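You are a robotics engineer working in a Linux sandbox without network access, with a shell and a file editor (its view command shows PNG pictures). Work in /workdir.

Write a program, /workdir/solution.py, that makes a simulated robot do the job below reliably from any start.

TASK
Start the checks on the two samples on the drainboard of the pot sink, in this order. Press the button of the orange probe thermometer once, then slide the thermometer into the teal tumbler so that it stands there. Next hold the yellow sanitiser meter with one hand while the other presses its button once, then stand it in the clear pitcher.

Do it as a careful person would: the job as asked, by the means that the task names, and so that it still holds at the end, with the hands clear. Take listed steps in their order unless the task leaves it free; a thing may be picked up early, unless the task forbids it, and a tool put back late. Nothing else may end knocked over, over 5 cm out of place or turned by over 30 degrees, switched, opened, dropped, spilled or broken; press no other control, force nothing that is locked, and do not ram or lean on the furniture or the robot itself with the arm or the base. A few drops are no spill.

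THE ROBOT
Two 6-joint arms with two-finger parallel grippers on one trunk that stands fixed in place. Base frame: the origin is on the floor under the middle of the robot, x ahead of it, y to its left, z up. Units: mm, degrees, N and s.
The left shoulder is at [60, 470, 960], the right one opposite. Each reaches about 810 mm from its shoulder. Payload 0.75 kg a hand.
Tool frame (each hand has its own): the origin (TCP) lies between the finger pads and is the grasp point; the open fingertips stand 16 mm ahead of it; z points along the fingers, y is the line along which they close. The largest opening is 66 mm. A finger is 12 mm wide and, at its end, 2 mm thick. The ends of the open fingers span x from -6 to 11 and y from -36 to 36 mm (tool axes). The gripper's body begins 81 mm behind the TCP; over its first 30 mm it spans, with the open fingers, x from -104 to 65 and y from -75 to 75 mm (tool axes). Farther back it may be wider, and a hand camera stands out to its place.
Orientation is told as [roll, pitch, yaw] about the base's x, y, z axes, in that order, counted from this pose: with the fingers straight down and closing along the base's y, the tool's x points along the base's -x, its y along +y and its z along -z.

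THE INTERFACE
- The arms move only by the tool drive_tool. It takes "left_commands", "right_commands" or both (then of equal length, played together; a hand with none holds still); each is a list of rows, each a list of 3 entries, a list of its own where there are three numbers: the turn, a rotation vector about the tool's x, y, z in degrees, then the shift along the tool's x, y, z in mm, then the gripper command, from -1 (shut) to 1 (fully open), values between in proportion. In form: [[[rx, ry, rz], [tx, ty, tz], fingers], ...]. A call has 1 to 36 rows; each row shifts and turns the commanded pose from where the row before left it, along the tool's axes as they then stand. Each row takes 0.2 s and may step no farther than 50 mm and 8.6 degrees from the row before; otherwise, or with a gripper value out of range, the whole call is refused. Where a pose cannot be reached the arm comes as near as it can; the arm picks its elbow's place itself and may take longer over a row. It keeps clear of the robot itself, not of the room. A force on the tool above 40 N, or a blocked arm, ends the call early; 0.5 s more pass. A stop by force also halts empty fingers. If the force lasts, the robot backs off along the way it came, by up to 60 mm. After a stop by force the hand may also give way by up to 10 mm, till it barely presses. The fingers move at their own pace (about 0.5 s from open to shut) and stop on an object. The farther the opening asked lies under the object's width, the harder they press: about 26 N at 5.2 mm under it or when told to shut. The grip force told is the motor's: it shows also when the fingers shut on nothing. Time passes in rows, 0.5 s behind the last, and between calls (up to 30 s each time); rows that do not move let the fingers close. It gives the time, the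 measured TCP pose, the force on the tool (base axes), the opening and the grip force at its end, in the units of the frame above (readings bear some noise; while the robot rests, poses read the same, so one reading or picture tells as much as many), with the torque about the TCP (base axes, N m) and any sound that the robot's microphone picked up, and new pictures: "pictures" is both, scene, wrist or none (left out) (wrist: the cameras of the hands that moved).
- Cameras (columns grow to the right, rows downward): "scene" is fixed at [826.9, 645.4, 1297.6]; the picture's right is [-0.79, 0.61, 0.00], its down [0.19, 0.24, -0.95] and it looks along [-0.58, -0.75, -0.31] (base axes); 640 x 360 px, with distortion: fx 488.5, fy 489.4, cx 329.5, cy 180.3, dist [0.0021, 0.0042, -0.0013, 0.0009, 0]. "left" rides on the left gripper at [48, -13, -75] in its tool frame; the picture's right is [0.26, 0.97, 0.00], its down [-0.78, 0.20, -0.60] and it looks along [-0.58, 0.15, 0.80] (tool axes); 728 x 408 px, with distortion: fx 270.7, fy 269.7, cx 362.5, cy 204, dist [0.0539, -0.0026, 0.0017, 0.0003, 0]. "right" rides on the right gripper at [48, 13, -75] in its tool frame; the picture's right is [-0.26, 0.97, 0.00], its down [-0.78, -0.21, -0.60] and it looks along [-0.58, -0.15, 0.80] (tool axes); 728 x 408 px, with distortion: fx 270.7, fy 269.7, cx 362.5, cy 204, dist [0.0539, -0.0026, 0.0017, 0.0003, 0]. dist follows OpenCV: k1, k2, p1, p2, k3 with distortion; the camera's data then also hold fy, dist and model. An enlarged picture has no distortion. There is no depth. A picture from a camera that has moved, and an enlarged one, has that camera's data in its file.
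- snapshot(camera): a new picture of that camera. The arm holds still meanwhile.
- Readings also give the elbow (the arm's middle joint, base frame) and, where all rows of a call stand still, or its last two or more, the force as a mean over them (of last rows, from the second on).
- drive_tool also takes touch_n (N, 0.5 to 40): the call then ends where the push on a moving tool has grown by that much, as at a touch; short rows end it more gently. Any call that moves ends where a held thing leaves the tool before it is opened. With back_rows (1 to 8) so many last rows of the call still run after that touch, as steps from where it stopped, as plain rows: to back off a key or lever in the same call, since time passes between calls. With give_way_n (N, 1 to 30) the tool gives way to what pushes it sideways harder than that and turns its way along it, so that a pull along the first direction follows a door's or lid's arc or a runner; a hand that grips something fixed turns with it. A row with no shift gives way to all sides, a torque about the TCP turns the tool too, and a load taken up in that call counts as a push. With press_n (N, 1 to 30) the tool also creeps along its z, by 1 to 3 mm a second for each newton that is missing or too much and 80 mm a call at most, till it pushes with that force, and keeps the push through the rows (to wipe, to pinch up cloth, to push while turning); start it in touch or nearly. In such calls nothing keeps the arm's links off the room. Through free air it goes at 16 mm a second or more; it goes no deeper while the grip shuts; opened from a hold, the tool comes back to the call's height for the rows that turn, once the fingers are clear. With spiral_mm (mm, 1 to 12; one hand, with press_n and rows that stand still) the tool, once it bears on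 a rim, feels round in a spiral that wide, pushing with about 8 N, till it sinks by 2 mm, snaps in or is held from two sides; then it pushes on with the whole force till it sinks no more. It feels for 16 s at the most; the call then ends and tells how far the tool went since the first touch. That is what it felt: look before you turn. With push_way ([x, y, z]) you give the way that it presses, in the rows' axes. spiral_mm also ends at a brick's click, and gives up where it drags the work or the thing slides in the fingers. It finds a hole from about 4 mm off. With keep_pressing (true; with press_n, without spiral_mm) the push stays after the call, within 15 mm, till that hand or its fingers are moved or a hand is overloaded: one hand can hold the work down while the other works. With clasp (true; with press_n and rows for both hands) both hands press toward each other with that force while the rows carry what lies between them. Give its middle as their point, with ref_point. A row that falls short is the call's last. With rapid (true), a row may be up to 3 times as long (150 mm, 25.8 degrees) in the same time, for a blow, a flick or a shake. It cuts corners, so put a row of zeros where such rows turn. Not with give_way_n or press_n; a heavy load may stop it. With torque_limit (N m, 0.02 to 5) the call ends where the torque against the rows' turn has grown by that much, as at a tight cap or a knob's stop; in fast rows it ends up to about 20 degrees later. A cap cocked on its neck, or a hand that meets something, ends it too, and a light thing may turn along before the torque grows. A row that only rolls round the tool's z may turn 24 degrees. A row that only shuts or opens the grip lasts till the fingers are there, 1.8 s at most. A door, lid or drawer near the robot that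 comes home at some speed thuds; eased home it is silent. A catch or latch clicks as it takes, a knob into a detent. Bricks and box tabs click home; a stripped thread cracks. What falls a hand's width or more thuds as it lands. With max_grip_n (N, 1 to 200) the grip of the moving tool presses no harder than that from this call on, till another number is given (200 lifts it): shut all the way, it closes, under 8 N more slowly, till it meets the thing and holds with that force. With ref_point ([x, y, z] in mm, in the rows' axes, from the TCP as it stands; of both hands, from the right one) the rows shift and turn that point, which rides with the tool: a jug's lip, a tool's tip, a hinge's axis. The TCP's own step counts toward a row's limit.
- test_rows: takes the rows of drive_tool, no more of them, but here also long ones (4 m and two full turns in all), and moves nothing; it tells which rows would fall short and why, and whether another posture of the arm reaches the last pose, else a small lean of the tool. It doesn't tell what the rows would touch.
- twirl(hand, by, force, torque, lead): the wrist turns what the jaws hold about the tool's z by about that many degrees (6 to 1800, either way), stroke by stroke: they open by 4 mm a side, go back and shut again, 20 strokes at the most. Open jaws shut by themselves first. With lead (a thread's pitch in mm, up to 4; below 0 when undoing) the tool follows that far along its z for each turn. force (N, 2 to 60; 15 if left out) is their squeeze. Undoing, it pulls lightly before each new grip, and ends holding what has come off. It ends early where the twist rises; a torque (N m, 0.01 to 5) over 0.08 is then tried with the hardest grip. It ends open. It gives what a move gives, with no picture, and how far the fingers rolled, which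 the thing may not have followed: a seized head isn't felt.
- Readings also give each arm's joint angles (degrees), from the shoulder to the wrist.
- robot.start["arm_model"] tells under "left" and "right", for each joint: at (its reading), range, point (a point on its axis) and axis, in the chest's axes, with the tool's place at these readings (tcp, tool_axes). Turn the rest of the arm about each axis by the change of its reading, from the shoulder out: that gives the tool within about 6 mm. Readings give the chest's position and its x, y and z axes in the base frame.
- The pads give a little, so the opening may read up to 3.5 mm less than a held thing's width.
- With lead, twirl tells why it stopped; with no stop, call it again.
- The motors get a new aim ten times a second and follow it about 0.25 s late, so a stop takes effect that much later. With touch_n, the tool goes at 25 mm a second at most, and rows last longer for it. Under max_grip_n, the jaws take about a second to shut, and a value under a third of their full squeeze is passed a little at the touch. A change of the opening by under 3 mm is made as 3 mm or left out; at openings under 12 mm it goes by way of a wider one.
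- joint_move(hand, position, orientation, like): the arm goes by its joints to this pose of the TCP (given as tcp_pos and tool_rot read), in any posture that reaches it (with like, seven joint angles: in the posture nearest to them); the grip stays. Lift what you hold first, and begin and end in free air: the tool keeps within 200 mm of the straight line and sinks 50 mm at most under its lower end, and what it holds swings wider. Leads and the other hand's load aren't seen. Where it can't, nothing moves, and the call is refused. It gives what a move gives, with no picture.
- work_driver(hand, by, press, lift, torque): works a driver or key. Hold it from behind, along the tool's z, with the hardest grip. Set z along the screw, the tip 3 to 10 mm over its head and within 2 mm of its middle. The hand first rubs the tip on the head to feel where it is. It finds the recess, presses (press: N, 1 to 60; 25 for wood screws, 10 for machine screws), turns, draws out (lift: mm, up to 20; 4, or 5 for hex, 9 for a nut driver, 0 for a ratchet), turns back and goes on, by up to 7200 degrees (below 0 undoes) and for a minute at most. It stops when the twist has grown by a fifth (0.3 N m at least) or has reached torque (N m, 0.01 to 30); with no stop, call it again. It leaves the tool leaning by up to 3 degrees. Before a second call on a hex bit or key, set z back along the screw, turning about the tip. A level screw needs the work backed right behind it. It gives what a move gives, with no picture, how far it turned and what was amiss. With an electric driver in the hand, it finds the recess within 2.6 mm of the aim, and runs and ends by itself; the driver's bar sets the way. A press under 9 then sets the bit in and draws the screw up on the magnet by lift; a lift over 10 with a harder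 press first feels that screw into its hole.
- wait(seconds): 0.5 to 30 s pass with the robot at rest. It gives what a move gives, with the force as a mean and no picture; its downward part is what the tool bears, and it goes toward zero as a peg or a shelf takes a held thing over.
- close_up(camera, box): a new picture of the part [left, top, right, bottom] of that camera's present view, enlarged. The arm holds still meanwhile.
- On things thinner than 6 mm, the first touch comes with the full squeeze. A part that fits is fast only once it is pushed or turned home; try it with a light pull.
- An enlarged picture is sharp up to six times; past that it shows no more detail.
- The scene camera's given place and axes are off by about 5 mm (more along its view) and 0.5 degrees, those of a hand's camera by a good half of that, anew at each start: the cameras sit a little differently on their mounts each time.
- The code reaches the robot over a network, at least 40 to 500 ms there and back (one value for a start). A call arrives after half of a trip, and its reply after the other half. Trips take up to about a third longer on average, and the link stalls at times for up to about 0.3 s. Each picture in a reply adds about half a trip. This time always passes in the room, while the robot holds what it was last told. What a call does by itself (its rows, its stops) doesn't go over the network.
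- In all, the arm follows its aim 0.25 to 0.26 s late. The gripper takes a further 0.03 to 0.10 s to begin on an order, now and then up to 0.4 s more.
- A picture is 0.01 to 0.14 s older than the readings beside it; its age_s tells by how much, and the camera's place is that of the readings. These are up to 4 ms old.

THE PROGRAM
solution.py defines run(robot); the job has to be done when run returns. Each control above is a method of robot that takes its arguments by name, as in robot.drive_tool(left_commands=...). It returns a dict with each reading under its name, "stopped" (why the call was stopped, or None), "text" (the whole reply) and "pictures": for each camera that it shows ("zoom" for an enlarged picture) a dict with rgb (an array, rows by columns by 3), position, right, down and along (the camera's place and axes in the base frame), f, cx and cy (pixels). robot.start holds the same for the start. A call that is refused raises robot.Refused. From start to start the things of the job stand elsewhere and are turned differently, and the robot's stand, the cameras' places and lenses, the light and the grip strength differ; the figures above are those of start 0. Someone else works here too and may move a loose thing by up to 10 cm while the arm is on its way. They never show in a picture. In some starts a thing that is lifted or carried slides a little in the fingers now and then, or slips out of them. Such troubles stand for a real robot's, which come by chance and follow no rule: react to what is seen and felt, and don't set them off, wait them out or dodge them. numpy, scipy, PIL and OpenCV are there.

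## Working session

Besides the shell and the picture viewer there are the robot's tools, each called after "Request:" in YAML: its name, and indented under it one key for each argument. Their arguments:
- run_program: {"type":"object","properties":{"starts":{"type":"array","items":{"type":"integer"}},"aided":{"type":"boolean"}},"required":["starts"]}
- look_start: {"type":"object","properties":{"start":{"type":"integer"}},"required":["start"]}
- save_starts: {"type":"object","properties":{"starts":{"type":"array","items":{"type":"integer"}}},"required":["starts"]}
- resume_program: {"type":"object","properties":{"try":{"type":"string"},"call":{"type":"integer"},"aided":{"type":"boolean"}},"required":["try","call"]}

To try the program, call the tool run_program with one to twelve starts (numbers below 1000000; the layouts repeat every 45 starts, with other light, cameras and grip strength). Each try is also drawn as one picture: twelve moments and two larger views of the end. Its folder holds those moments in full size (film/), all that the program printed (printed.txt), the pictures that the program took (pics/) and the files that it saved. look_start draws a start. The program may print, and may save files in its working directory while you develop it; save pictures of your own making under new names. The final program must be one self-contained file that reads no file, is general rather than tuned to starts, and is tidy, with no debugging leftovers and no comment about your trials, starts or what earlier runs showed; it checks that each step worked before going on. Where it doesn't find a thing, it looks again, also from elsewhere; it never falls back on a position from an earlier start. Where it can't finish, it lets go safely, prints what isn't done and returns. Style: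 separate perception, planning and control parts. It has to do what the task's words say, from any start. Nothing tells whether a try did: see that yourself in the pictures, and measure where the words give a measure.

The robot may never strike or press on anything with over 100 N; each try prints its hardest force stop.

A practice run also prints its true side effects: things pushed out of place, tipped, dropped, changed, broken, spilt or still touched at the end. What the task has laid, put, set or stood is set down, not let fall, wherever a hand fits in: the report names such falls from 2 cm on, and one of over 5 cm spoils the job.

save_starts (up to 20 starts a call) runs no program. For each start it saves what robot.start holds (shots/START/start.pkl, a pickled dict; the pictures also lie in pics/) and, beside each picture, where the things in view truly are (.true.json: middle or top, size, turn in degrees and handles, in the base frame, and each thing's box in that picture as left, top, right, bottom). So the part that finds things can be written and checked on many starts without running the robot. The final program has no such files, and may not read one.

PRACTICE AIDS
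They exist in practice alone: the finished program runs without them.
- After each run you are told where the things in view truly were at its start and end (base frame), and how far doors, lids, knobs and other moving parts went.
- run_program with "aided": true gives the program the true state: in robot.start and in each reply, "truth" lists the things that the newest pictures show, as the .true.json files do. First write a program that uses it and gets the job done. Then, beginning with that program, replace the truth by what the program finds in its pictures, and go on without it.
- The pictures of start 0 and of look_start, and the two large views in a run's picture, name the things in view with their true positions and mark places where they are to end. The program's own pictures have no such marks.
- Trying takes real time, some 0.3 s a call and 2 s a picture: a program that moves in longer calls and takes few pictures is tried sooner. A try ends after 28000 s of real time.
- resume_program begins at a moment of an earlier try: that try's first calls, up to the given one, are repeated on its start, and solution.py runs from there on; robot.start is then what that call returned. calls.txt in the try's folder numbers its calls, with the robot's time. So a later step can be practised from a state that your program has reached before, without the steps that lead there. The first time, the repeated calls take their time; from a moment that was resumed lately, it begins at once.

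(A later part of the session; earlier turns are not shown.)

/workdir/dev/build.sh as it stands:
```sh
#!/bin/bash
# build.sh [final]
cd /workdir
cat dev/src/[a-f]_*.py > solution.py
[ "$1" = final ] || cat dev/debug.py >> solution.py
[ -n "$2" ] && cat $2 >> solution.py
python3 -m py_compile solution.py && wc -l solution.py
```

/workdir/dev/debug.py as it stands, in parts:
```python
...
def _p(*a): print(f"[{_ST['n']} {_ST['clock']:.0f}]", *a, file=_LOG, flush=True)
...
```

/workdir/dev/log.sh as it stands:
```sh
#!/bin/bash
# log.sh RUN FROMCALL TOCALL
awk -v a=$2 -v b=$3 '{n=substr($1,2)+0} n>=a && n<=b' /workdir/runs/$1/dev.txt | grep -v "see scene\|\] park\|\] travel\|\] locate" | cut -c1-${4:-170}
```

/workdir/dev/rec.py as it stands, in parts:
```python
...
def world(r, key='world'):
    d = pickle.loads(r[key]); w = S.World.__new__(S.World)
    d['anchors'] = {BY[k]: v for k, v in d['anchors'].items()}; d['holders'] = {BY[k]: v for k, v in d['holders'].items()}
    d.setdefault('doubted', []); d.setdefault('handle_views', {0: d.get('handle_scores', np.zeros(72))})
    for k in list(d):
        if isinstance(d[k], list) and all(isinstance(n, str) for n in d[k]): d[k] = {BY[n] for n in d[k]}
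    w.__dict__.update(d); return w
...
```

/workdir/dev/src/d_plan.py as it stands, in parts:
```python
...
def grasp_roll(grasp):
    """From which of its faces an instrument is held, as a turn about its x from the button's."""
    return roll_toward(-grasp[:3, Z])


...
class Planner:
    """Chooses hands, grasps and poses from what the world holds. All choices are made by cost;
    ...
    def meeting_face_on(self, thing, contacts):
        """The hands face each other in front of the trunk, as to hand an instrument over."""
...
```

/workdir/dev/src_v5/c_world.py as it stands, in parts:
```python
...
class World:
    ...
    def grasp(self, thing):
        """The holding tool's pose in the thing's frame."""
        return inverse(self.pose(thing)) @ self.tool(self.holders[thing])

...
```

Request:
run_program:
  starts: [113,124,135,136,137,138,139,140,141,142,143,144]
  aided: true

```text
start 113: the program ran to its end; ended at 373 s after 162 calls; force stops 0; side effects: none; picture: runs/035_start113/film.png
truly, at the start (base frame, mm): probe thermometer on key middle [512.0, -97.0, 922.0], slid to -0.0 (shut 0.0, open 4.0); probe thermometer middle [565.0, -22.0, 904.0], turned 145.0 degrees; sanitiser meter middle [380.0, 54.0, 904.0], turned 180.0 degrees; sanitiser meter on key middle [380.0, -43.0, 922.0], slid to -0.0 (shut 0.0, open 4.0); pitcher middle [368.0, -154.0, 977.0], turned -176.0 degrees; tumbler middle [308.0, 125.0, 956.0], turned -179.0 degrees
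truly, at the end (base frame, mm): probe thermometer on key middle [331.0, 118.0, 1103.0], slid to -0.0 (shut 0.0, open 4.0); probe thermometer middle [321.0, 121.0, 1009.0], turned -97.0 degrees; teal cup top [308.0, 125.0, 897.0], turned -179.0 degrees; sanitiser meter middle [404.0, -141.0, 1004.0], turned -2.0 degrees; sanitiser meter on key middle [404.0, -108.0, 1097.0], slid to -0.0 (shut 0.0, open 4.0); pitcher middle [368.0, -154.0, 977.0], turned -176.0 degrees; tumbler middle [308.0, 125.0, 956.0], turned -179.0 degrees
truly, parts that move: probe thermometer on key slides from 0 (shut) to 4 (open) mm: -0 at the start, -0 to 3.5 on the way, -0 at the end; sanitiser meter on key slides from 0 (shut) to 4 (open) mm: -0 at the start, -0 to 4 on the way, -0 at the end

start 124: the program ran to its end; ended at 318 s after 145 calls; force stops 0; side effects: none; picture: runs/035_start124/film.png
truly, at the start (base frame, mm): probe thermometer on key middle [623.0, 146.0, 922.0], slid to -0.0 (shut 0.0, open 4.0); probe thermometer middle [594.0, 58.0, 904.0], turned -18.0 degrees; teal cup top [330.0, 261.0, 897.0], turned -162.0 degrees; sanitiser meter middle [397.0, 33.0, 904.0], turned -101.0 degrees; sanitiser meter on key middle [492.0, 14.0, 922.0], slid to -0.0 (shut 0.0, open 4.0); pitcher sink top [380.0, -142.0, 897.0], turned 0.0 degrees; pitcher middle [412.0, -142.0, 977.0], turned 0.0 degrees; tumbler middle [330.0, 261.0, 956.0], turned -162.0 degrees
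truly, at the end (base frame, mm): probe thermometer middle [340.0, 269.0, 1009.0], turned -51.0 degrees; teal cup top [330.0, 261.0, 897.0], turned -162.0 degrees; sanitiser meter middle [382.0, -130.0, 1004.0], turned -15.0 degrees; sanitiser meter on key middle [392.0, -99.0, 1097.0], slid to -0.0 (shut 0.0, open 4.0); tumbler middle [330.0, 261.0, 956.0], turned -162.0 degrees; pitcher middle [412.0, -142.0, 977.0], turned 0.0 degrees
truly, parts that move: probe thermometer on key slides from 0 (shut) to 4 (open) mm: -0 at the start, -0 to 3.6 on the way, -0 at the end; sanitiser meter on key slides from 0 (shut) to 4 (open) mm: -0 at the start, -0 to 2.8 on the way, -0 at the end

start 135: the program ran to its end; ended at 407 s after 184 calls; force stops 0; side effects: none; picture: runs/035_start135/film.png
truly, at the start (base frame, mm): probe thermometer on key middle [553.0, -213.0, 922.0], slid to -0.0 (shut 0.0, open 4.0); probe thermometer middle [586.0, -127.0, 904.0], turned 159.0 degrees; teal cup top [333.0, 206.0, 897.0], turned 26.0 degrees; sanitiser meter middle [381.0, -34.0, 904.0], turned 35.0 degrees; sanitiser meter on key middle [326.0, 46.0, 922.0], slid to -0.0 (shut 0.0, open 4.0); pitcher sink top [380.0, -240.0, 897.0], turned 0.0 degrees; pitcher middle [412.0, -240.0, 977.0], turned 0.0 degrees; tumbler middle [333.0, 206.0, 956.0], turned 26.0 degrees
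truly, at the end (base frame, mm): probe thermometer middle [333.0, 193.0, 1009.0], turned -1.0 degrees; teal cup top [333.0, 206.0, 897.0], turned 26.0 degrees; sanitiser meter middle [379.0, -229.0, 1004.0], turned 0.0 degrees; sanitiser meter on key middle [380.0, -197.0, 1097.0], slid to -0.0 (shut 0.0, open 4.0); pitcher middle [412.0, -240.0, 977.0], turned 0.0 degrees; tumbler middle [333.0, 206.0, 956.0], turned 26.0 degrees
truly, parts that move: probe thermometer on key slides from 0 (shut) to 4 (open) mm: -0 at the start, -0 to 3.1 on the way, -0 at the end; sanitiser meter on key slides from 0 (shut) to 4 (open) mm: -0 at the start, -0 to 4 on the way, -0 at the end
Trouble: the right arm stopped: stopped in row 6 (right hand): the held thing left the tool; the commanded pose is now the measured one

start 136: the program ran to its end; ended at 266 s after 128 calls; force stops 0; side effects: none; picture: runs/035_start136/film.png
truly, at the start (base frame, mm): probe thermometer on key middle [514.0, 250.0, 922.0], slid to -0.0 (shut 0.0, open 4.0); probe thermometer middle [554.0, 166.0, 904.0], turned 25.0 degrees; teal cup top [392.0, 332.0, 897.0], turned -180.0 degrees; sanitiser meter middle [423.0, 99.0, 904.0], turned 178.0 degrees; sanitiser meter on key middle [420.0, 3.0, 922.0], slid to -0.0 (shut 0.0, open 4.0); tumbler middle [392.0, 332.0, 956.0], turned -180.0 degrees; pitcher middle [450.0, -115.0, 977.0], turned 9.0 degrees
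truly, at the end (base frame, mm): probe thermometer on key middle [392.0, 308.0, 1102.0], slid to -0.0 (shut 0.0, open 4.0); probe thermometer middle [392.0, 320.0, 1009.0], turned -180.0 degrees; teal cup top [392.0, 332.0, 897.0], turned -180.0 degrees; sanitiser meter middle [417.0, -132.0, 1004.0], turned 179.0 degrees; sanitiser meter on key middle [415.0, -165.0, 1097.0], slid to -0.0 (shut 0.0, open 4.0); tumbler middle [392.0, 332.0, 956.0], turned -180.0 degrees; pitcher middle [450.0, -115.0, 977.0], turned 9.0 degrees
truly, parts that move: probe thermometer on key slides from 0 (shut) to 4 (open) mm: -0 at the start, -0 to 3.8 on the way, -0 at the end; sanitiser meter on key slides from 0 (shut) to 4 (open) mm: -0 at the start, -0 to 3.9 on the way, -0 at the end

start 137: the program ran to its end; ended at 318 s after 158 calls; force stops 0; side effects: none; picture: runs/035_start137/film.png
truly, at the start (base frame, mm): probe thermometer on key middle [644.0, -197.0, 922.0], slid to -0.0 (shut 0.0, open 4.0); probe thermometer middle [551.0, -202.0, 904.0], turned -87.0 degrees; teal cup top [441.0, 94.0, 897.0], turned 101.0 degrees; sanitiser meter middle [427.0, -33.0, 904.0], turned -67.0 degrees; sanitiser meter on key middle [516.0, 4.0, 922.0], slid to -0.0 (shut 0.0, open 4.0); tumbler middle [441.0, 94.0, 956.0], turned 101.0 degrees; pitcher middle [412.0, -322.0, 977.0], turned 0.0 degrees
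truly, at the end (base frame, mm): probe thermometer on key middle [461.0, 106.0, 1103.0], slid to -0.0 (shut 0.0, open 4.0); probe thermometer middle [452.0, 100.0, 1009.0], turned -64.0 degrees; teal cup top [441.0, 94.0, 897.0], turned 101.0 degrees; sanitiser meter middle [384.0, -310.0, 1004.0], turned -15.0 degrees; sanitiser meter on key middle [391.0, -279.0, 1097.0], slid to -0.0 (shut 0.0, open 4.0); pitcher sink top [380.0, -322.0, 897.0], turned 0.0 degrees; pitcher middle [412.0, -322.0, 977.0], turned 0.0 degrees; tumbler middle [441.0, 94.0, 956.0], turned 101.0 degrees
truly, parts that move: probe thermometer on key slides from 0 (shut) to 4 (open) mm: -0 at the start, -0 to 2.8 on the way, -0 at the end; sanitiser meter on key slides from 0 (shut) to 4 (open) mm: -0 at the start, -0 to 2.6 on the way, -0 at the end

start 138: the program ran to its end; ended at 321 s after 148 calls; force stops 0; side effects: none; picture: runs/035_start138/film.png
truly, at the start (base frame, mm): probe thermometer on key middle [660.0, 226.0, 922.0], slid to -0.0 (shut 0.0, open 4.0); probe thermometer middle [624.0, 141.0, 904.0], turned -23.0 degrees; teal cup top [478.0, 250.0, 897.0], turned -83.0 degrees; sanitiser meter middle [392.0, 63.0, 904.0], turned -132.0 degrees; sanitiser meter on key middle [464.0, -1.0, 922.0], slid to -0.0 (shut 0.0, open 4.0); tumbler middle [478.0, 250.0, 956.0], turned -83.0 degrees; pitcher middle [635.0, -120.0, 977.0], turned 34.0 degrees; round tub middle [725.0, 406.0, 947.0], turned -45.0 degrees
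truly, at the end (base frame, mm): probe thermometer on key middle [492.0, 269.0, 1103.0], slid to -0.0 (shut 0.0, open 4.0); probe thermometer middle [486.0, 260.0, 1009.0], turned -38.0 degrees; teal cup top [478.0, 250.0, 897.0], turned -83.0 degrees; sanitiser meter middle [597.0, -143.0, 1004.0], turned 104.0 degrees; sanitiser meter on key middle [566.0, -150.0, 1097.0], slid to -0.0 (shut 0.0, open 4.0); pitcher sink top [608.0, -138.0, 897.0], turned 34.0 degrees; tumbler middle [478.0, 250.0, 956.0], turned -83.0 degrees
truly, parts that move: probe thermometer on key slides from 0 (shut) to 4 (open) mm: -0 at the start, -0 to 2.4 on the way, -0 at the end; sanitiser meter on key slides from 0 (shut) to 4 (open) mm: -0 at the start, -0 to 2.9 on the way, -0 at the end

start 139: the program ran to its end; ended at 267 s after 133 calls; force stops 0; side effects: none; picture: runs/035_start139/film.png
truly, at the start (base frame, mm): probe thermometer on key middle [548.0, 145.0, 922.0], slid to -0.0 (shut 0.0, open 4.0); probe thermometer middle [557.0, 53.0, 904.0], turned 5.0 degrees; sanitiser meter middle [361.0, 42.0, 904.0], turned 143.0 degrees; sanitiser meter on key middle [303.0, -35.0, 922.0], slid to -0.0 (shut 0.0, open 4.0); tumbler middle [471.0, 249.0, 956.0], turned -35.0 degrees; pitcher middle [412.0, -143.0, 977.0], turned 0.0 degrees
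truly, at the end (base frame, mm): probe thermometer on key middle [496.0, 249.0, 1102.0], slid to -0.0 (shut 0.0, open 4.0); probe thermometer middle [484.0, 248.0, 1009.0], turned -87.0 degrees; sanitiser meter middle [392.0, -141.0, 1004.0], turned -77.0 degrees; sanitiser meter on key middle [423.0, -132.0, 1097.0], slid to -0.0 (shut 0.0, open 4.0); tumbler middle [471.0, 249.0, 956.0], turned -35.0 degrees; pitcher middle [412.0, -143.0, 977.0], turned 0.0 degrees
truly, parts that move: probe thermometer on key slides from 0 (shut) to 4 (open) mm: -0 at the start, -0 to 3.6 on the way, -0 at the end; sanitiser meter on key slides from 0 (shut) to 4 (open) mm: -0 at the start, -0 to 3.8 on the way, -0 at the end

start 140: the program ran to its end; ended at 314 s after 145 calls; force stops 0; side effects: none; picture: runs/035_start140/film.png
truly, at the start (base frame, mm): probe thermometer on key middle [666.0, 177.0, 922.0], slid to -0.0 (shut 0.0, open 4.0); probe thermometer middle [585.0, 132.0, 904.0], turned -61.0 degrees; teal cup top [514.0, 294.0, 897.0], turned -5.0 degrees; sanitiser meter middle [401.0, 195.0, 904.0], turned 164.0 degrees; sanitiser meter on key middle [374.0, 102.0, 922.0], slid to -0.0 (shut 0.0, open 4.0); tumbler middle [514.0, 294.0, 956.0], turned -5.0 degrees; pitcher middle [587.0, -172.0, 977.0], turned -20.0 degrees
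truly, at the end (base frame, mm): probe thermometer middle [518.0, 282.0, 1009.0], turned -163.0 degrees; teal cup top [514.0, 294.0, 897.0], turned -5.0 degrees; sanitiser meter middle [568.0, -156.0, 1004.0], turned -72.0 degrees; sanitiser meter on key middle [598.0, -145.0, 1097.0], slid to -0.0 (shut 0.0, open 4.0); tumbler middle [514.0, 294.0, 956.0], turned -5.0 degrees; pitcher middle [587.0, -172.0, 977.0], turned -20.0 degrees
truly, parts that move: probe thermometer on key slides from 0 (shut) to 4 (open) mm: -0 at the start, -0 to 3.3 on the way, -0 at the end; sanitiser meter on key slides from 0 (shut) to 4 (open) mm: -0 at the start, -0 to 3.1 on the way, -0 at the end

start 141: the program ran to its end; ended at 276 s after 147 calls; force stops 0; side effects: none; picture: runs/035_start141/film.png
truly, at the start (base frame, mm): probe thermometer on key middle [484.0, 227.0, 922.0], slid to -0.0 (shut 0.0, open 4.0); probe thermometer middle [525.0, 144.0, 904.0], turned 26.0 degrees; teal cup top [379.0, 321.0, 897.0], turned -90.0 degrees; sanitiser meter middle [360.0, 119.0, 904.0], turned 149.0 degrees; sanitiser meter on key middle [310.0, 37.0, 922.0], slid to -0.0 (shut 0.0, open 4.0); pitcher middle [371.0, -80.0, 977.0], turned 0.0 degrees; tumbler middle [379.0, 321.0, 956.0], turned -90.0 degrees
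truly, at the end (base frame, mm): probe thermometer on key middle [383.0, 297.0, 1102.0], slid to -0.0 (shut 0.0, open 4.0); probe thermometer middle [383.0, 308.0, 1009.0], turned -174.0 degrees; teal cup top [379.0, 321.0, 897.0], turned -90.0 degrees; sanitiser meter middle [344.0, -92.0, 1004.0], turned -162.0 degrees; sanitiser meter on key middle [351.0, -123.0, 1097.0], slid to -0.0 (shut 0.0, open 4.0); tumbler middle [379.0, 321.0, 956.0], turned -90.0 degrees; pitcher middle [371.0, -80.0, 977.0], turned 0.0 degrees
truly, parts that move: probe thermometer on key slides from 0 (shut) to 4 (open) mm: -0 at the start, -0 to 4 on the way, -0 at the end; sanitiser meter on key slides from 0 (shut) to 4 (open) mm: -0 at the start, -0 to 3.9 on the way, -0 at the end
Trouble: the thermometer's button did not click

start 142: the program ran to its end; ended at 316 s after 137 calls; force stops 0; side effects: none; picture: runs/035_start142/film.png
truly, at the start (base frame, mm): probe thermometer on key middle [556.0, 125.0, 922.0], slid to -0.0 (shut 0.0, open 4.0); probe thermometer middle [565.0, 32.0, 904.0], turned 6.0 degrees; teal cup top [367.0, 190.0, 897.0], turned 123.0 degrees; sanitiser meter middle [456.0, -23.0, 904.0], turned -17.0 degrees; sanitiser meter on key middle [484.0, 70.0, 922.0], slid to -0.0 (shut 0.0, open 4.0); tumbler middle [367.0, 190.0, 956.0], turned 123.0 degrees; pitcher middle [412.0, -221.0, 977.0], turned 0.0 degrees
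truly, at the end (base frame, mm): probe thermometer middle [355.0, 186.0, 1009.0], turned -69.0 degrees; teal cup top [367.0, 190.0, 897.0], turned 123.0 degrees; sanitiser meter middle [384.0, -209.0, 1004.0], turned -17.0 degrees; sanitiser meter on key middle [392.0, -178.0, 1097.0], slid to -0.0 (shut 0.0, open 4.0); pitcher middle [412.0, -221.0, 977.0], turned 0.0 degrees; tumbler middle [367.0, 190.0, 956.0], turned 123.0 degrees
truly, parts that move: probe thermometer on key slides from 0 (shut) to 4 (open) mm: -0 at the start, -0 to 3.4 on the way, -0 at the end; sanitiser meter on key slides from 0 (shut) to 4 (open) mm: -0 at the start, -0 to 3.7 on the way, -0 at the end

start 143: the program ran to its end; ended at 262 s after 135 calls; force stops 0; side effects: none; picture: runs/035_start143/film.png
truly, at the start (base frame, mm): probe thermometer on key middle [498.0, 38.0, 922.0], slid to -0.0 (shut 0.0, open 4.0); probe thermometer middle [529.0, 125.0, 904.0], turned 160.0 degrees; teal cup top [412.0, 333.0, 897.0], turned 175.0 degrees; sanitiser meter middle [412.0, 85.0, 904.0], turned -167.0 degrees; sanitiser meter on key middle [434.0, -9.0, 922.0], slid to -0.0 (shut 0.0, open 4.0); pitcher middle [412.0, -115.0, 977.0], turned 0.0 degrees; tumbler middle [412.0, 333.0, 956.0], turned 175.0 degrees
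truly, at the end (base frame, mm): probe thermometer on key middle [419.0, 311.0, 1103.0], slid to -0.0 (shut 0.0, open 4.0); probe thermometer middle [417.0, 321.0, 1009.0], turned -153.0 degrees; teal cup top [412.0, 333.0, 897.0], turned 175.0 degrees; sanitiser meter middle [392.0, -112.0, 1004.0], turned -75.0 degrees; sanitiser meter on key middle [423.0, -103.0, 1097.0], slid to -0.0 (shut 0.0, open 4.0); tumbler middle [412.0, 333.0, 956.0], turned 175.0 degrees; pitcher middle [412.0, -115.0, 977.0], turned 0.0 degrees
truly, parts that move: probe thermometer on key slides from 0 (shut) to 4 (open) mm: -0 at the start, -0 to 2.8 on the way, -0 at the end; sanitiser meter on key slides from 0 (shut) to 4 (open) mm: -0 at the start, -0 to 4 on the way, -0 at the end

start 144: the program ran to its end; ended at 397 s after 171 calls; force stops 0; side effects: none; picture: runs/035_start144/film.png
truly, at the start (base frame, mm): probe thermometer on key middle [593.0, -119.0, 922.0], slid to -0.0 (shut 0.0, open 4.0); probe thermometer middle [509.0, -80.0, 904.0], turned -115.0 degrees; teal cup top [446.0, 103.0, 897.0], turned 37.0 degrees; sanitiser meter middle [338.0, -59.0, 904.0], turned 180.0 degrees; sanitiser meter on key middle [338.0, -155.0, 922.0], slid to -0.0 (shut 0.0, open 4.0); pitcher middle [377.0, -315.0, 977.0], turned -21.0 degrees; tumbler middle [446.0, 103.0, 956.0], turned 37.0 degrees
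truly, at the end (base frame, mm): probe thermometer on key middle [454.0, 126.0, 1102.0], slid to -0.0 (shut 0.0, open 4.0); probe thermometer middle [451.0, 115.0, 1009.0], turned -14.0 degrees; teal cup top [446.0, 103.0, 897.0], turned 37.0 degrees; sanitiser meter middle [349.0, -292.0, 1004.0], turned 0.0 degrees; sanitiser meter on key middle [349.0, -259.0, 1097.0], slid to -0.0 (shut 0.0, open 4.0); pitcher middle [377.0, -315.0, 977.0], turned -21.0 degrees; tumbler middle [446.0, 103.0, 956.0], turned 37.0 degrees
truly, parts that move: probe thermometer on key slides from 0 (shut) to 4 (open) mm: -0 at the start, -0 to 4 on the way, -0 at the end; sanitiser meter on key slides from 0 (shut) to 4 (open) mm: -0 at the start, -0 to 3.1 on the way, -0 at the end
Trouble: the right arm stopped: stopped in row 10 (right hand): the held thing left the tool; the commanded pose is now the measured one
Trouble: the thermometer is not where it was
```

```bash
cd /workdir/dev; wc -l fuzz1.txt; grep -c FAIL fuzz1.txt; grep '!' fuzz1.txt | cut -c1-420 | head -30; grep -E "regrasp|hold_out|lay_down|click" ../runs/035_start113/dev.txt | cut -c1-120
```

```text
82 fuzz1.txt
0
[23 45]   drive l 2 [504.1 -97.4 936.5] q [ 49  50  50  26  29 -19] F 18 w 1.0 click  
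[98 235] hold_out meter
[113 262]   drive r 2 [478.5  19.1 983.3] q [ 52  34  63 -10  43   5] F 11 w 1.0 click  
[120 277] regrasp meter
[120 277] lay_down meter
```

```bash
cd /workdir; for r in 034_start119 035_start141; do n=$(grep -n "TROUBLE" $r/dev.txt runs/$r/dev.txt 2>/dev/null | head -1 | cut -d: -f2); sed -n "$((n-17)),$((n+9))p" runs/$r/dev.txt | grep -v "park\|travel" | cut -c1-150; echo; done
cat > dev/x7.py <<'EOF'

_mtp, _lay = Planner.meeting_to_press, Planner.laying
_DONE = {}
def _mtp2(s, th):
    if abs(grasp_roll(s.world.grasp(th))) < 100: _DONE['force'] = 1; return np.inf, None
    _DONE['force'] = 0
    r = s.meeting_face_on(th, s.PRESSES); _p('face on', r[0], 'low', _mtp(s, th)[0]); return r
Planner.meeting_to_press = _mtp2
Planner.laying = lambda s, th, c: (np.inf, None) if _DONE.get('force') else _lay(s, th, c)
EOF
dev/build.sh debug dev/x7.py
```

```text
[18 30]   settled 1.3 [-1.1 -0.1 -0.7  0.1 -0.1 -0.2]
[19 32]   drive l 7 [474.9  37.7 983. ] q [46 32 63  0 58 31] F 8 w 1.1   
[19 32]   settled 2.9 [ 2.  -0.1  2.   0.2  0.3  0. ]
[20 32]   see left thermometer True  (q0.92 d[ 0 -1  2 -1 -1  0] ok) err [ 7.5 -0.8  0.1] [ 6.9 -1.6 -0.1]
[21 34]   drive l 5 [490.9  28.9 956.1] q [46 37 60  0 57 31] F 24 w 1.1   
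[22 35]   drive l 2 [492.4  25.8 956.6] q [46 37 59  0 57 31] F 27 w 1.1   
[23 36]   drive l 2 [490.9  26.8 959.3] q [46 36 59  0 56 31] F 29 w 1.1   
[23 36]   settled 1.9 [-1.2 -0.4 -1.4 -0.1 -0.2  0.1]
[24 37]   drive l 2 [488.5  26.5 949.6] q [46 37 61  0 55 31] F 9 w 1.1   
[25 38]   drive l 2 [489.3  27.1 947.1] q [46 37 61  0 55 31] F 7 w 1.1   
[26 39]   drive l 2 [488.8  25.8 945.4] q [46 37 61  1 54 31] F 9 w 1.1   
[27 40]   drive l 2 [491.2  28.5 942.1] q [46 37 61  0 54 31] F 9 w 1.1   
[28 41]   drive l 2 [489.8  27.4 938.6] q [46 37 62  0 53 31] F 5 w 1.1   
[29 42]   drive l 2 [490.1  26.6 938.8] q [46 37 62  0 53 31] F 10 w 1.1   
[30 43]   drive l 2 [489.8  27.1 936.2] q [46 37 62  0 53 31] F 10 w 1.1   
[31 45]   drive l 5 [489.7  26.5 964.9] q [46 36 59  0 57 31] F 10 w 1.1   
[32 48]   drive l 12 [ 471.    40.4 1036.4] q [46 30 56  1 66 30] F 9 w 1.1   
[32 48] TROUBLE the thermometer's button did not click
[32 48] next_step
[33 54]   drive l 28 [ 280.2  346.  1212.4] q [ 15 -26  89  18  99 -31] F 14 w 1.1   
[34 55]   drive l 2 [ 279.5  346.8 1211.8] q [ 15 -27  89  18  99 -31] F 13 w 66.1   
[34 55] locate
[35 55]   see scene tumbler True  (q0.49 d[-8  3 11  1  5  0] ok) err [6.2 0.2]
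[35 55]   see scene thermometer True  (q0.84 d[ 0  0 -6 -1  0  0] ok) (q0.84 d[ 0  0 -6 -1  0  0] ok) err [ 6.8 -2.2  0. ] [ 6.2 -3.  -0. ]

[16 28]   see left thermometer True  (q0.94 d[ 2  4 -1  0  0  0] ok) err [-1.1 -3.6 -0. ] [-1.  -3.5 -0. ]
[16 28]   settled 4.3 [-4.2  0.1  0.7 -0.3  0.1 -0. ]
[17 30]   drive l 7 [479.3 225.2 987.3] q [31 15 85 -1 64 16] F 6 w 1.6   
[17 30]   settled 4.0 [ 1.7 -1.7  3.1  0.2  0.4  0.2]
[18 30]   see left thermometer True  (q0.95 d[-1  0  1  0  0  0] ok) err [-0.7 -3.1 -0. ] [-0.6 -2.9  0. ]
[19 32]   drive l 5 [488.1 220.8 958. ] q [31 18 86 -1 60 16] F 6 w 1.6   
[19 32]   settled 0.3 [-0.3 -0.2  0.1 -0.1  0.2  0.2]
[20 33]   drive l 2 [487.6 220.8 951. ] q [31 18 88 -1 58 17] F 6 w 1.6   
[21 34]   drive l 2 [488.1 221.5 949.4] q [30 18 88 -1 58 16] F 3 w 1.6   
[22 35]   drive l 2 [487.2 221.4 946.4] q [30 19 88 -1 57 16] F 6 w 1.6   
[23 36]   drive l 2 [487.5 220.7 943.6] q [31 19 88 -1 57 16] F 5 w 1.6   
[24 37]   drive l 2 [487.5 220.7 941.3] q [31 19 88 -1 57 16] F 8 w 1.6   
[25 38]   drive l 2 [488.3 219.9 941.3] q [31 19 88 -1 56 16] F 6 w 1.6   
[26 39]   drive l 2 [488.2 220.1 938.4] q [31 19 89 -1 56 16] F 6 w 1.6   
[27 40]   drive l 2 [487.7 220.3 936.9] q [31 19 89 -1 56 16] F 6 w 1.6   
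[28 42]   drive l 5 [489.1 219.9 965.4] q [31 18 86 -1 60 17] F 8 w 1.6   
[29 44]   drive l 11 [ 478.4  230.6 1042. ] q [30 13 78 -2 73 16] F 8 w 1.6   
[29 44] TROUBLE the thermometer's button did not click
[29 44] next_step
[30 49]   drive l 18 [ 294.4  351.9 1208.4] q [ 17 -26  90  13  96 -34] F 11 w 1.6   
[31 50]   drive l 2 [ 292.7  352.1 1208.2] q [ 17 -26  90  13  96 -34] F 8 w 66.0   
[31 50] locate
[32 50]   see scene tumbler True  (q0.89 d[ 6  3  5  1 -1  0] ok) err [-1.2 -2.8]
[32 50]   see scene thermometer True  (q0.88 d[ 0  0 -3 -2  0  0] ok) (q0.88 d[ 0  0 -3 -2  0  0] ok) err [-0.4 -5.2 -0. ] [-0.9 -5.  -0. ]

2211 solution.py
```

Request:
run_program:
  starts: [145,146,147,148,149,150]
  aided: true

```text
start 145: the program ran to its end; ended at 310 s after 166 calls; force stops 0; side effects: none; picture: runs/036_start145/film.png
truly, at the start (base frame, mm): probe thermometer on key middle [572.0, 123.0, 922.0], slid to -0.0 (shut 0.0, open 4.0); probe thermometer middle [555.0, 32.0, 904.0], turned -11.0 degrees; teal cup top [471.0, 233.0, 897.0], turned 118.0 degrees; sanitiser meter middle [433.0, 41.0, 904.0], turned 180.0 degrees; sanitiser meter on key middle [433.0, -55.0, 922.0], slid to -0.0 (shut 0.0, open 4.0); pitcher middle [538.0, -228.0, 977.0], turned -8.0 degrees; tumbler middle [471.0, 233.0, 956.0], turned 118.0 degrees; glass rinser star middle [480.0, 1110.0, 909.0], slid to -0.0 (shut 0.0, open 8.0)
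truly, at the end (base frame, mm): probe thermometer on key middle [494.0, 237.0, 1103.0], slid to -0.0 (shut 0.0, open 4.0); probe thermometer middle [484.0, 235.0, 1009.0], turned -76.0 degrees; teal cup top [471.0, 233.0, 897.0], turned 118.0 degrees; sanitiser meter middle [504.0, -237.0, 1004.0], turned 151.0 degrees; sanitiser meter on key middle [486.0, -265.0, 1097.0], slid to -0.0 (shut 0.0, open 4.0); tumbler middle [471.0, 233.0, 956.0], turned 118.0 degrees; pitcher middle [537.0, -229.0, 977.0], turned -8.0 degrees
truly, parts that move: probe thermometer on key slides from 0 (shut) to 4 (open) mm: -0 at the start, -0 to 2.5 on the way, -0 at the end; sanitiser meter on key slides from 0 (shut) to 4 (open) mm: -0 at the start, -0 to 3.2 on the way, -0 at the end; glass rinser star slides from 0 (shut) to 8 (open) mm: -0 at the start, -0 to -0 on the way, -0 at the end

start 146: the program ran to its end; ended at 305 s after 146 calls; force stops 0; side effects: none; picture: runs/036_start146/film.png
truly, at the start (base frame, mm): probe thermometer on key middle [510.0, 103.0, 922.0], slid to -0.0 (shut 0.0, open 4.0); probe thermometer middle [559.0, 24.0, 904.0], turned 32.0 degrees; teal cup top [366.0, 226.0, 897.0], turned 86.0 degrees; sanitiser meter middle [412.0, 3.0, 904.0], turned 12.0 degrees; sanitiser meter on key middle [391.0, 97.0, 922.0], slid to -0.0 (shut 0.0, open 4.0); tumbler middle [366.0, 226.0, 956.0], turned 86.0 degrees; pitcher middle [412.0, -225.0, 977.0], turned 0.0 degrees
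truly, at the end (base frame, mm): probe thermometer on key middle [364.0, 202.0, 1102.0], slid to -0.0 (shut 0.0, open 4.0); probe thermometer middle [365.0, 213.0, 1009.0], turned 175.0 degrees; teal cup top [366.0, 226.0, 897.0], turned 86.0 degrees; sanitiser meter middle [386.0, -216.0, 1004.0], turned -31.0 degrees; sanitiser meter on key middle [402.0, -188.0, 1097.0], slid to -0.0 (shut 0.0, open 4.0); pitcher middle [412.0, -225.0, 977.0], turned 0.0 degrees; tumbler middle [366.0, 226.0, 956.0], turned 86.0 degrees
truly, parts that move: probe thermometer on key slides from 0 (shut) to 4 (open) mm: -0 at the start, -0 to 2.5 on the way, -0 at the end; sanitiser meter on key slides from 0 (shut) to 4 (open) mm: -0 at the start, -0 to 4 on the way, -0 at the end

start 147: the program ran to its end; ended at 416 s after 178 calls; force stops 0; side effects: none; picture: runs/036_start147/film.png
truly, at the start (base frame, mm): probe thermometer on key middle [567.0, 58.0, 922.0], slid to -0.0 (shut 0.0, open 4.0); probe thermometer middle [510.0, 131.0, 904.0], turned -142.0 degrees; teal cup top [338.0, 231.0, 897.0], turned -29.0 degrees; sanitiser meter middle [363.0, 22.0, 904.0], turned -3.0 degrees; sanitiser meter on key middle [368.0, 118.0, 922.0], slid to -0.0 (shut 0.0, open 4.0); pitcher middle [365.0, -180.0, 977.0], turned 0.0 degrees; tumbler middle [338.0, 231.0, 956.0], turned -29.0 degrees
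truly, at the end (base frame, mm): probe thermometer on key middle [331.0, 207.0, 1102.0], slid to -0.0 (shut 0.0, open 4.0); probe thermometer middle [335.0, 218.0, 1009.0], turned 158.0 degrees; sanitiser meter middle [331.0, -168.0, 1004.0], turned 12.0 degrees; tumbler middle [338.0, 231.0, 956.0], turned -29.0 degrees; pitcher middle [365.0, -180.0, 977.0], turned 0.0 degrees
truly, parts that move: probe thermometer on key slides from 0 (shut) to 4 (open) mm: -0 at the start, -0 to 3.9 on the way, -0 at the end; sanitiser meter on key slides from 0 (shut) to 4 (open) mm: -0 at the start, -0 to 3 on the way, -0 at the end
Trouble: the meter is not where it was
Trouble: the meter is not where it was

start 148: the program ran to its end; ended at 352 s after 176 calls; force stops 0; side effects: none; picture: runs/036_start148/film.png
truly, at the start (base frame, mm): probe thermometer on key middle [577.0, -82.0, 922.0], slid to -0.0 (shut 0.0, open 4.0); probe thermometer middle [529.0, -3.0, 904.0], turned -149.0 degrees; teal cup top [429.0, 228.0, 897.0], turned 20.0 degrees; sanitiser meter middle [402.0, 8.0, 904.0], turned 178.0 degrees; sanitiser meter on key middle [399.0, -88.0, 922.0], slid to -0.0 (shut 0.0, open 4.0); pitcher middle [399.0, -207.0, 977.0], turned 180.0 degrees; tumbler middle [429.0, 228.0, 956.0], turned 20.0 degrees
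truly, at the end (base frame, mm): probe thermometer on key middle [424.0, 204.0, 1102.0], slid to -0.0 (shut 0.0, open 4.0); probe thermometer middle [427.0, 215.0, 1009.0], turned 162.0 degrees; sanitiser meter middle [443.0, -212.0, 1004.0], turned -109.0 degrees; sanitiser meter on key middle [474.0, -219.0, 1097.0], slid to -0.0 (shut 0.0, open 4.0); pitcher middle [399.0, -207.0, 977.0], turned 180.0 degrees; tumbler middle [429.0, 228.0, 956.0], turned 20.0 degrees
truly, parts that move: probe thermometer on key slides from 0 (shut) to 4 (open) mm: -0 at the start, -0 to 4 on the way, -0 at the end; sanitiser meter on key slides from 0 (shut) to 4 (open) mm: -0 at the start, -0 to 3.8 on the way, -0 at the end

start 149: the program ran to its end; ended at 430 s after 204 calls; force stops 0; side effects: none; picture: runs/036_start149/film.png
truly, at the start (base frame, mm): probe thermometer on key middle [568.0, -53.0, 922.0], slid to -0.0 (shut 0.0, open 4.0); probe thermometer middle [596.0, -141.0, 904.0], turned 18.0 degrees; teal cup top [472.0, 140.0, 897.0], turned -117.0 degrees; sanitiser meter middle [337.0, -17.0, 904.0], turned -16.0 degrees; sanitiser meter on key middle [364.0, 76.0, 922.0], slid to -0.0 (shut 0.0, open 4.0); pitcher sink top [391.0, -307.0, 897.0], turned 148.0 degrees; tumbler middle [472.0, 140.0, 956.0], turned -117.0 degrees; pitcher middle [364.0, -290.0, 977.0], turned 148.0 degrees
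truly, at the end (base frame, mm): probe thermometer on key middle [487.0, 121.0, 1103.0], slid to -0.0 (shut 0.0, open 4.0); probe thermometer middle [479.0, 129.0, 1009.0], turned -153.0 degrees; teal cup top [472.0, 140.0, 897.0], turned -116.0 degrees; sanitiser meter middle [396.0, -297.0, 1004.0], turned -32.0 degrees; sanitiser meter on key middle [414.0, -270.0, 1097.0], slid to -0.0 (shut 0.0, open 4.0); pitcher sink top [391.0, -307.0, 897.0], turned 148.0 degrees; pitcher middle [364.0, -290.0, 977.0], turned 148.0 degrees; tumbler middle [472.0, 140.0, 956.0], turned -116.0 degrees
truly, parts that move: probe thermometer on key slides from 0 (shut) to 4 (open) mm: -0 at the start, -0 to 3.1 on the way, -0 at the end; sanitiser meter on key slides from 0 (shut) to 4 (open) mm: -0 at the start, -0 to 4 on the way, -0 at the end
Trouble: the thermometer is not where it was
Trouble: the right arm stopped: stopped in row 5 (right hand): the held thing left the tool; the commanded pose is now the measured one

start 150: the program ran to its end; ended at 393 s after 182 calls; force stops 0; side effects: none; picture: runs/036_start150/film.png
truly, at the start (base frame, mm): probe thermometer on key middle [575.0, 200.0, 922.0], slid to -0.0 (shut 0.0, open 4.0); probe thermometer middle [566.0, 108.0, 904.0], turned -5.0 degrees; teal cup top [308.0, 120.0, 897.0], turned 88.0 degrees; sanitiser meter middle [380.0, 74.0, 904.0], turned 180.0 degrees; sanitiser meter on key middle [380.0, -23.0, 922.0], slid to -0.0 (shut 0.0, open 4.0); pitcher middle [412.0, -148.0, 977.0], turned 0.0 degrees; tumbler middle [308.0, 120.0, 956.0], turned 88.0 degrees
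truly, at the end (base frame, mm): probe thermometer on key middle [332.0, 118.0, 1102.0], slid to -0.0 (shut 0.0, open 4.0); probe thermometer middle [321.0, 118.0, 1009.0], turned -94.0 degrees; teal cup top [308.0, 120.0, 897.0], turned 88.0 degrees; sanitiser meter middle [380.0, 73.0, 904.0], turned -180.0 degrees; sanitiser meter on key middle [380.0, -23.0, 922.0], slid to -0.0 (shut 0.0, open 4.0); pitcher middle [412.0, -148.0, 977.0], turned 0.0 degrees; tumbler middle [308.0, 120.0, 956.0], turned 88.0 degrees
truly, parts that move: probe thermometer on key slides from 0 (shut) to 4 (open) mm: -0 at the start, -0 to 4 on the way, -0 at the end; sanitiser meter on key slides from 0 (shut) to 4 (open) mm: -0 at the start, -0 to -0 on the way, -0 at the end
Trouble: the left arm stopped: stopped in row 15 (left hand): the held thing left the tool; the commanded pose is now the measured one
Trouble: the left arm stopped: stopped in row 15 (left hand): the held thing left the tool; the commanded pose is now the measured one
Trouble: the left hand does not see the meter
Trouble: the left hand does not see the meter
Trouble: the left hand does not see the meter
Trouble: the left hand does not see the meter
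Trouble: the left hand does not see the meter
Trouble: the left hand does not see the meter
Trouble: the left hand does not see the meter
Not done: press the meter's button; stand the meter in the pitcher
```

```bash
cd /workdir; dev/log.sh 035_start141 33 50 150; dev/log.sh 034_start119 36 52 150; grep -n "choose" runs/034_start119/dev.txt runs/035_start141/dev.txt | head -0; dev/log.sh 034_start119 10 16 150 | grep choose;  dev/log.sh 035_start141 10 16 150 | grep choose
```

```text
[33 52]   drive l 2 [ 292.7  352.5 1208.2] q [ 17 -27  90  13  96 -34] F 8 w 2.3   
[34 57]   drive l 20 [ 470.   176.6 1042.4] q [36 18 71 -1 75 17] F 17 w 2.3   
[35 57]   see left thermometer True  (q0.93 d[ 1  0 -1  0  0  0] ok) err [-0.6 -4.8 -0. ] [-0.9 -4.5  0. ]
[35 57]   settled 1.4 [-0.7 -0.1 -1.2  0.1  0.   0.7]
[36 59]   drive l 7 [471.2 175.4 990.4] q [36 19 79 -1 66 18] F 7 w 2.3   
[36 59]   settled 1.0 [ 0.4  0.5  0.8 -0.1  0.4 -0.3]
[37 59]   see left thermometer True  (q0.95 d[0 0 0 0 0 0] ok) err [-0.7 -4.9 -0. ] [-0.8 -4.5  0. ]
[38 61]   drive l 5 [478.3 168.9 957.1] q [36 22 81 -2 61 18] F 5 w 2.3   
[38 61]   settled 0.5 [-0.1 -0.2  0.5 -0.1 -0.1  0.2]
[39 62]   drive l 2 [478.7 168.6 951. ] q [36 22 81 -1 60 18] F 6 w 2.3   
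[40 63]   drive l 2 [480.4 171.2 945.9] q [36 23 82 -2 59 18] F 7 w 2.3   
[41 64]   drive l 2 [478.2 168.5 945.5] q [36 23 82 -2 59 18] F 5 w 2.3   
[42 65]   drive l 2 [478.3 168.3 944.5] q [36 23 82 -1 59 18] F 8 w 2.3   
[43 66]   drive l 2 [478.5 168.3 943. ] q [36 23 82 -1 59 18] F 9 w 2.3   
[44 68]   drive l 2 [478.6 168.1 940.9] q [36 23 83 -2 58 18] F 17 w 2.1 click  
[45 69]   drive l 3 [476.7 168.3 962.4] q [36 22 80 -1 62 18] F 8 w 2.3   
[46 72]   drive l 11 [ 470.2  176.6 1041.1] q [36 18 71 -1 75 18] F 7 w 2.3   
[46 72] next_step
[47 76]   drive l 20 [ 293.5  352.3 1206.5] q [ 17 -27  90  13  95 -34] F 12 w 2.3   
[48 78]   drive l 2 [ 291.9  352.7 1206.5] q [ 17 -27  90  13  95 -34] F 12 w 66.0   
[49 78] stand thermometer tumbler
[49 78]   choose left 0.3 tip[10.   0.  -5.5] b10 s0 w0 A
[49 78]   choose left 0.7 tip[-110.    0.   -4.] b30 s0 w0 B
[49 78]   choose left 1.7 tip[-7.1 -1.7  6.7] b8 s13 w1 A
[49 78] pick_up thermometer
[49 78]   choose left 0.3 tip[10.   0.  -5.5] b10 s0 w0 A
[50 80]   drive l 2 [ 291.7  352.8 1206.2] q [ 17 -27  90  13  95 -34] F 9 w 54.1   
[36 58]   drive r 2 [ 285.6 -351.6 1208.7] q [ 16 -27  90  16  97 -35] F 9 w 1.1   
[37 66]   drive r 36 [ 484.1  -74.2 1046.1] q [  43   26   60    0   65 -135] F 23 w 1.1   
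[38 67]   drive r 5 [ 485.4  -52.5 1027.8] q [  45   30   58   -1   63 -142] F 23 w 1.1   
[39 67]   see right thermometer True  (q0.93 d[-1  1 -2  0  1  0] ok) err [ 6.5 -2.3 -0. ] [ 6.  -3.2  0. ]
[39 67]   settled 0.9 [-0.7  0.4  0.  -0.3 -0.3 -0.6]
[40 70]   drive r 7 [490.9 -48.7 979.8] q [  45   31   65   -2   55 -141] F 7 w 1.1   
[40 70]   settled 1.8 [ 1.8 -0.1 -0.2 -0.3 -0.  -0.2]
[41 70]   see right thermometer True  (q0.94 d[0 0 1 0 0 0] ok) err [ 6.9 -2.  -0. ] [ 6.4 -2.9  0. ]
[42 71]   drive r 5 [502.8 -36.8 949.9] q [  45   36   62   -2   53 -141] F 23 w 1.1   
[42 71]   settled 1.7 [ 1.5  0.6 -0.4 -0.3  0.   0.2]
[43 72]   drive r 2 [501.4 -35.1 941.9] q [  45   36   63   -1   51 -141] F 8 w 1.1   
[44 73]   drive r 2 [500.9 -35.2 939.5] q [  45   36   64   -1   51 -141] F 6 w 1.1   
[45 74]   drive r 2 [500.9 -35.2 939.3] q [  45   36   64   -1   51 -141] F 8 w 0.8   
[46 76]   drive r 2 [500.5 -35.4 936.5] q [  45   36   64   -2   50 -140] F 11 w 0.8 click  
[47 77]   drive r 4 [502.8 -37.9 955.5] q [  45   36   62   -1   53 -141] F 10 w 1.1   
[48 80]   drive r 12 [ 484.7  -51.8 1026. ] q [  45   29   60   -1   62 -141] F 9 w 1.1   
[48 80] next_step
[49 88]   drive r 36 [ 302.  -341.9 1203.9] q [ 17 -24  89  15  96 -42] F 12 w 1.1   
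[50 89]   drive r 4 [ 287.2 -349.8 1205.6] q [ 16 -26  90  15  97 -37] F 14 w 1.1   
[51 91]   drive r 2 [ 286.8 -349.7 1205.4] q [ 16 -26  90  15  97 -37] F 12 w 66.1   
[52 91] stand thermometer tumbler
[52 91]   choose right 5.2 tip[44.   0.  -4.4] b20 s0 w0 A
[52 91]   choose left 1.8 tip[-110.     1.8   -3.6] b-11 s27 w0 B
[52 91]   choose left 2.3 tip[-3.1  2.9  9.3] b-25 s-13 w-70 B
[52 91] pick_up thermometer
[52 91]   choose right 5.2 tip[44.   0.  -4.4] b20 s0 w0 A
[14 14]   choose left 0.8 tip[35.9  3.8 25.3] b-8 s-10 w-80 A
[14 14]   choose left 0.8 tip[35.9  3.8 25.3] b-8 s-10 w-80 A
[13 12]   choose left 0.3 tip[32.3 -2.  23.9] b13 s-5 w49 A
[13 12]   choose left 0.3 tip[32.3 -2.  23.9] b13 s-5 w49 A
```

```bash
cd /workdir; grep -n "TROUBLE" runs/036_start150/dev.txt | cut -c1-100; dev/log.sh 036_start150 128 150 170
```

```text
101:[42 74] TROUBLE the left arm stopped: stopped in row 15 (left hand): the held thing left the too
140:[58 107] TROUBLE the left arm stopped: stopped in row 15 (left hand): the held thing left the to
220:[94 184] TROUBLE the left hand does not see the meter
244:[101 203] TROUBLE the left hand does not see the meter
268:[108 221] TROUBLE the left hand does not see the meter
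292:[115 240] TROUBLE the left hand does not see the meter
316:[122 259] TROUBLE the left hand does not see the meter
386:[152 321] TROUBLE the left hand does not see the meter
455:[180 386] TROUBLE the left hand does not see the meter
[128 280]   drive l 26 [ 411.9   43.3 1007.5] q [ 33  47  44  55  98 -78] F 29 w 2.2   
[129 280]   see left meter True  (q0.74 d[-1  1  2  0  0  0] ok) err [-4.4 -1.6  0. ] [-3.8 -2.1 -0. ]
[129 280]   settled 6.3 [-0.6  0.5  6.4  0.4  1.3 -0.1]
[130 282]   drive l 9 [408.4  38.9 962.7] q [ 34  47  52  55  93 -84] F 8 w 2.2   
[130 282]   settled 3.3 [-0.9  0.1  3.2  0.2  0.4 -0.1]
[131 282]   see left meter True  (q0.65 d[ 1 -1  1  1  0  1] ok) err [-4.3 -2.   0. ] [-3.9 -2.5  0. ]
[132 285]   drive l 5 [390.6  19.4 948.2] q [ 36  46  56  56  88 -86] F 27 w 2.2   
[133 286]   drive l 2 [390.9  20.4 946.9] q [ 36  46  57  56  88 -86] F 25 w 2.2   
[133 286]   settled 2.2 [-1.6 -0.4 -1.4 -0.2 -0.1  0.4]
[134 287]   drive l 3 [390.7  18.5 938.1] q [ 36  47  58  57  86 -88] F 12 w 2.0   
[135 291]   drive l 17 [417.2 171.2 927.4] q [  21   37   77   50   93 -104] F 21 w 2.2   
[136 294]   drive l 12 [443.3 199.  992. ] q [ 17  36  66  50 104 -97] F 8 w 2.2   
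[137 294]   see left meter True  (q0.64 d[ 0  0 -2  3  2  0] ok) (q0.64 d[ 0  0 -2  3  2  0] ok) err [-3.  -8.2 -0. ] [-4.7 -7.7  0. ]
[137 294]   choose None inf 
[137 294]   choose left 7.3 tip[-160.    -1.8   -3.6] b-43 s-27 w0 B
[137 294]   choose left 3.5 tip[-6.8  3.2  7.9] b-0 s26 w30 B
[137 294]   choose right 3.6 tip[-7.   2.7  6.9] b8 s-5 w-40 A
[137 294]   choose left 3.7 tip[ -3.3 -10.   -2.2] b-45 s53 w32 B-90
[137 294] drag meter
[137 294]   choose left 3.7 tip[ -3.3 -10.   -2.2] b-45 s53 w32 B-90
[138 299]   drive l 11 [ 416.6   41.2 1008.4] q [ 33  46  44  56  97 -77] F 28 w 2.2   
[139 299]   see left meter True  (q0.70 d[-7  1  4  4  5 -4] ok) err [-4.8 -5.  -0. ] [-2.8 -4.4  0.1]
[140 301]   drive l 3 [ 415.5   42.7 1012. ] q [ 33  48  41  56  99 -77] F 30 w 2.2   
[140 301]   settled 1.5 [-1.   0.6  0.9 -0.1  0.  -0.1]
[141 303]   drive l 7 [409.1  38.5 960.7] q [ 34  48  50  55  94 -84] F 11 w 2.2   
[142 304]   drive l 2 [409.9  37.7 965.5] q [ 34  48  49  55  94 -83] F 23 w 2.2   
[142 304]   settled 0.4 [0.3 0.  0.1 0.2 0.3 0.1]
[143 304]   see left meter True  (q0.73 d[-2 -1 -1  0 -1  2] ok) err [-5.1 -2.7 -0. ] [-4.3 -2.2  0.1]
[144 306]   drive l 5 [389.6  20.2 948. ] q [ 37  46  57  55  87 -86] F 28 w 2.2   
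[145 307]   drive l 2 [389.1  19.7 944. ] q [ 37  46  57  56  87 -86] F 23 w 2.2   
[145 307]   settled 0.8 [ 0.3 -0.2  0.7 -0.1  0.2  0.3]
[146 308]   drive l 2 [389.8  18.6 938.4] q [ 37  46  58  56  86 -88] F 11 w 2.2   
[147 312]   drive l 17 [417.1 169.3 929.9] q [  21   37   77   51   93 -104] F 20 w 2.2   
[148 315]   drive l 12 [442.7 197.2 995.5] q [ 17  36  66  51 104 -97] F 7 w 2.2   
[149 315]   see left meter True  (q0.64 d[ 0  0 -3  2  2  0] ok) (q0.64 d[ 0  0 -3  2  2  0] ok) err [ -6.3 -11.4  -0. ] [ -6.2 -10.9  -0. ]
[149 315]   choose None inf 
[149 315]   choose left 7.2 tip[-160.    -1.8   -3.6] b-43 s-27 w0 B
[149 315]   choose left 3.3 tip[-6.8  3.2  7.9] b-0 s26 w30 B
[149 315] drag meter
[149 315]   choose left 7.2 tip[-160.    -1.8   -3.6] b-43 s-27 w0 B
[150 318]   drive l 2 [444.  197.3 997.8] q [ 17  36  66  51 104 -97] F 7 w 54.3   
```

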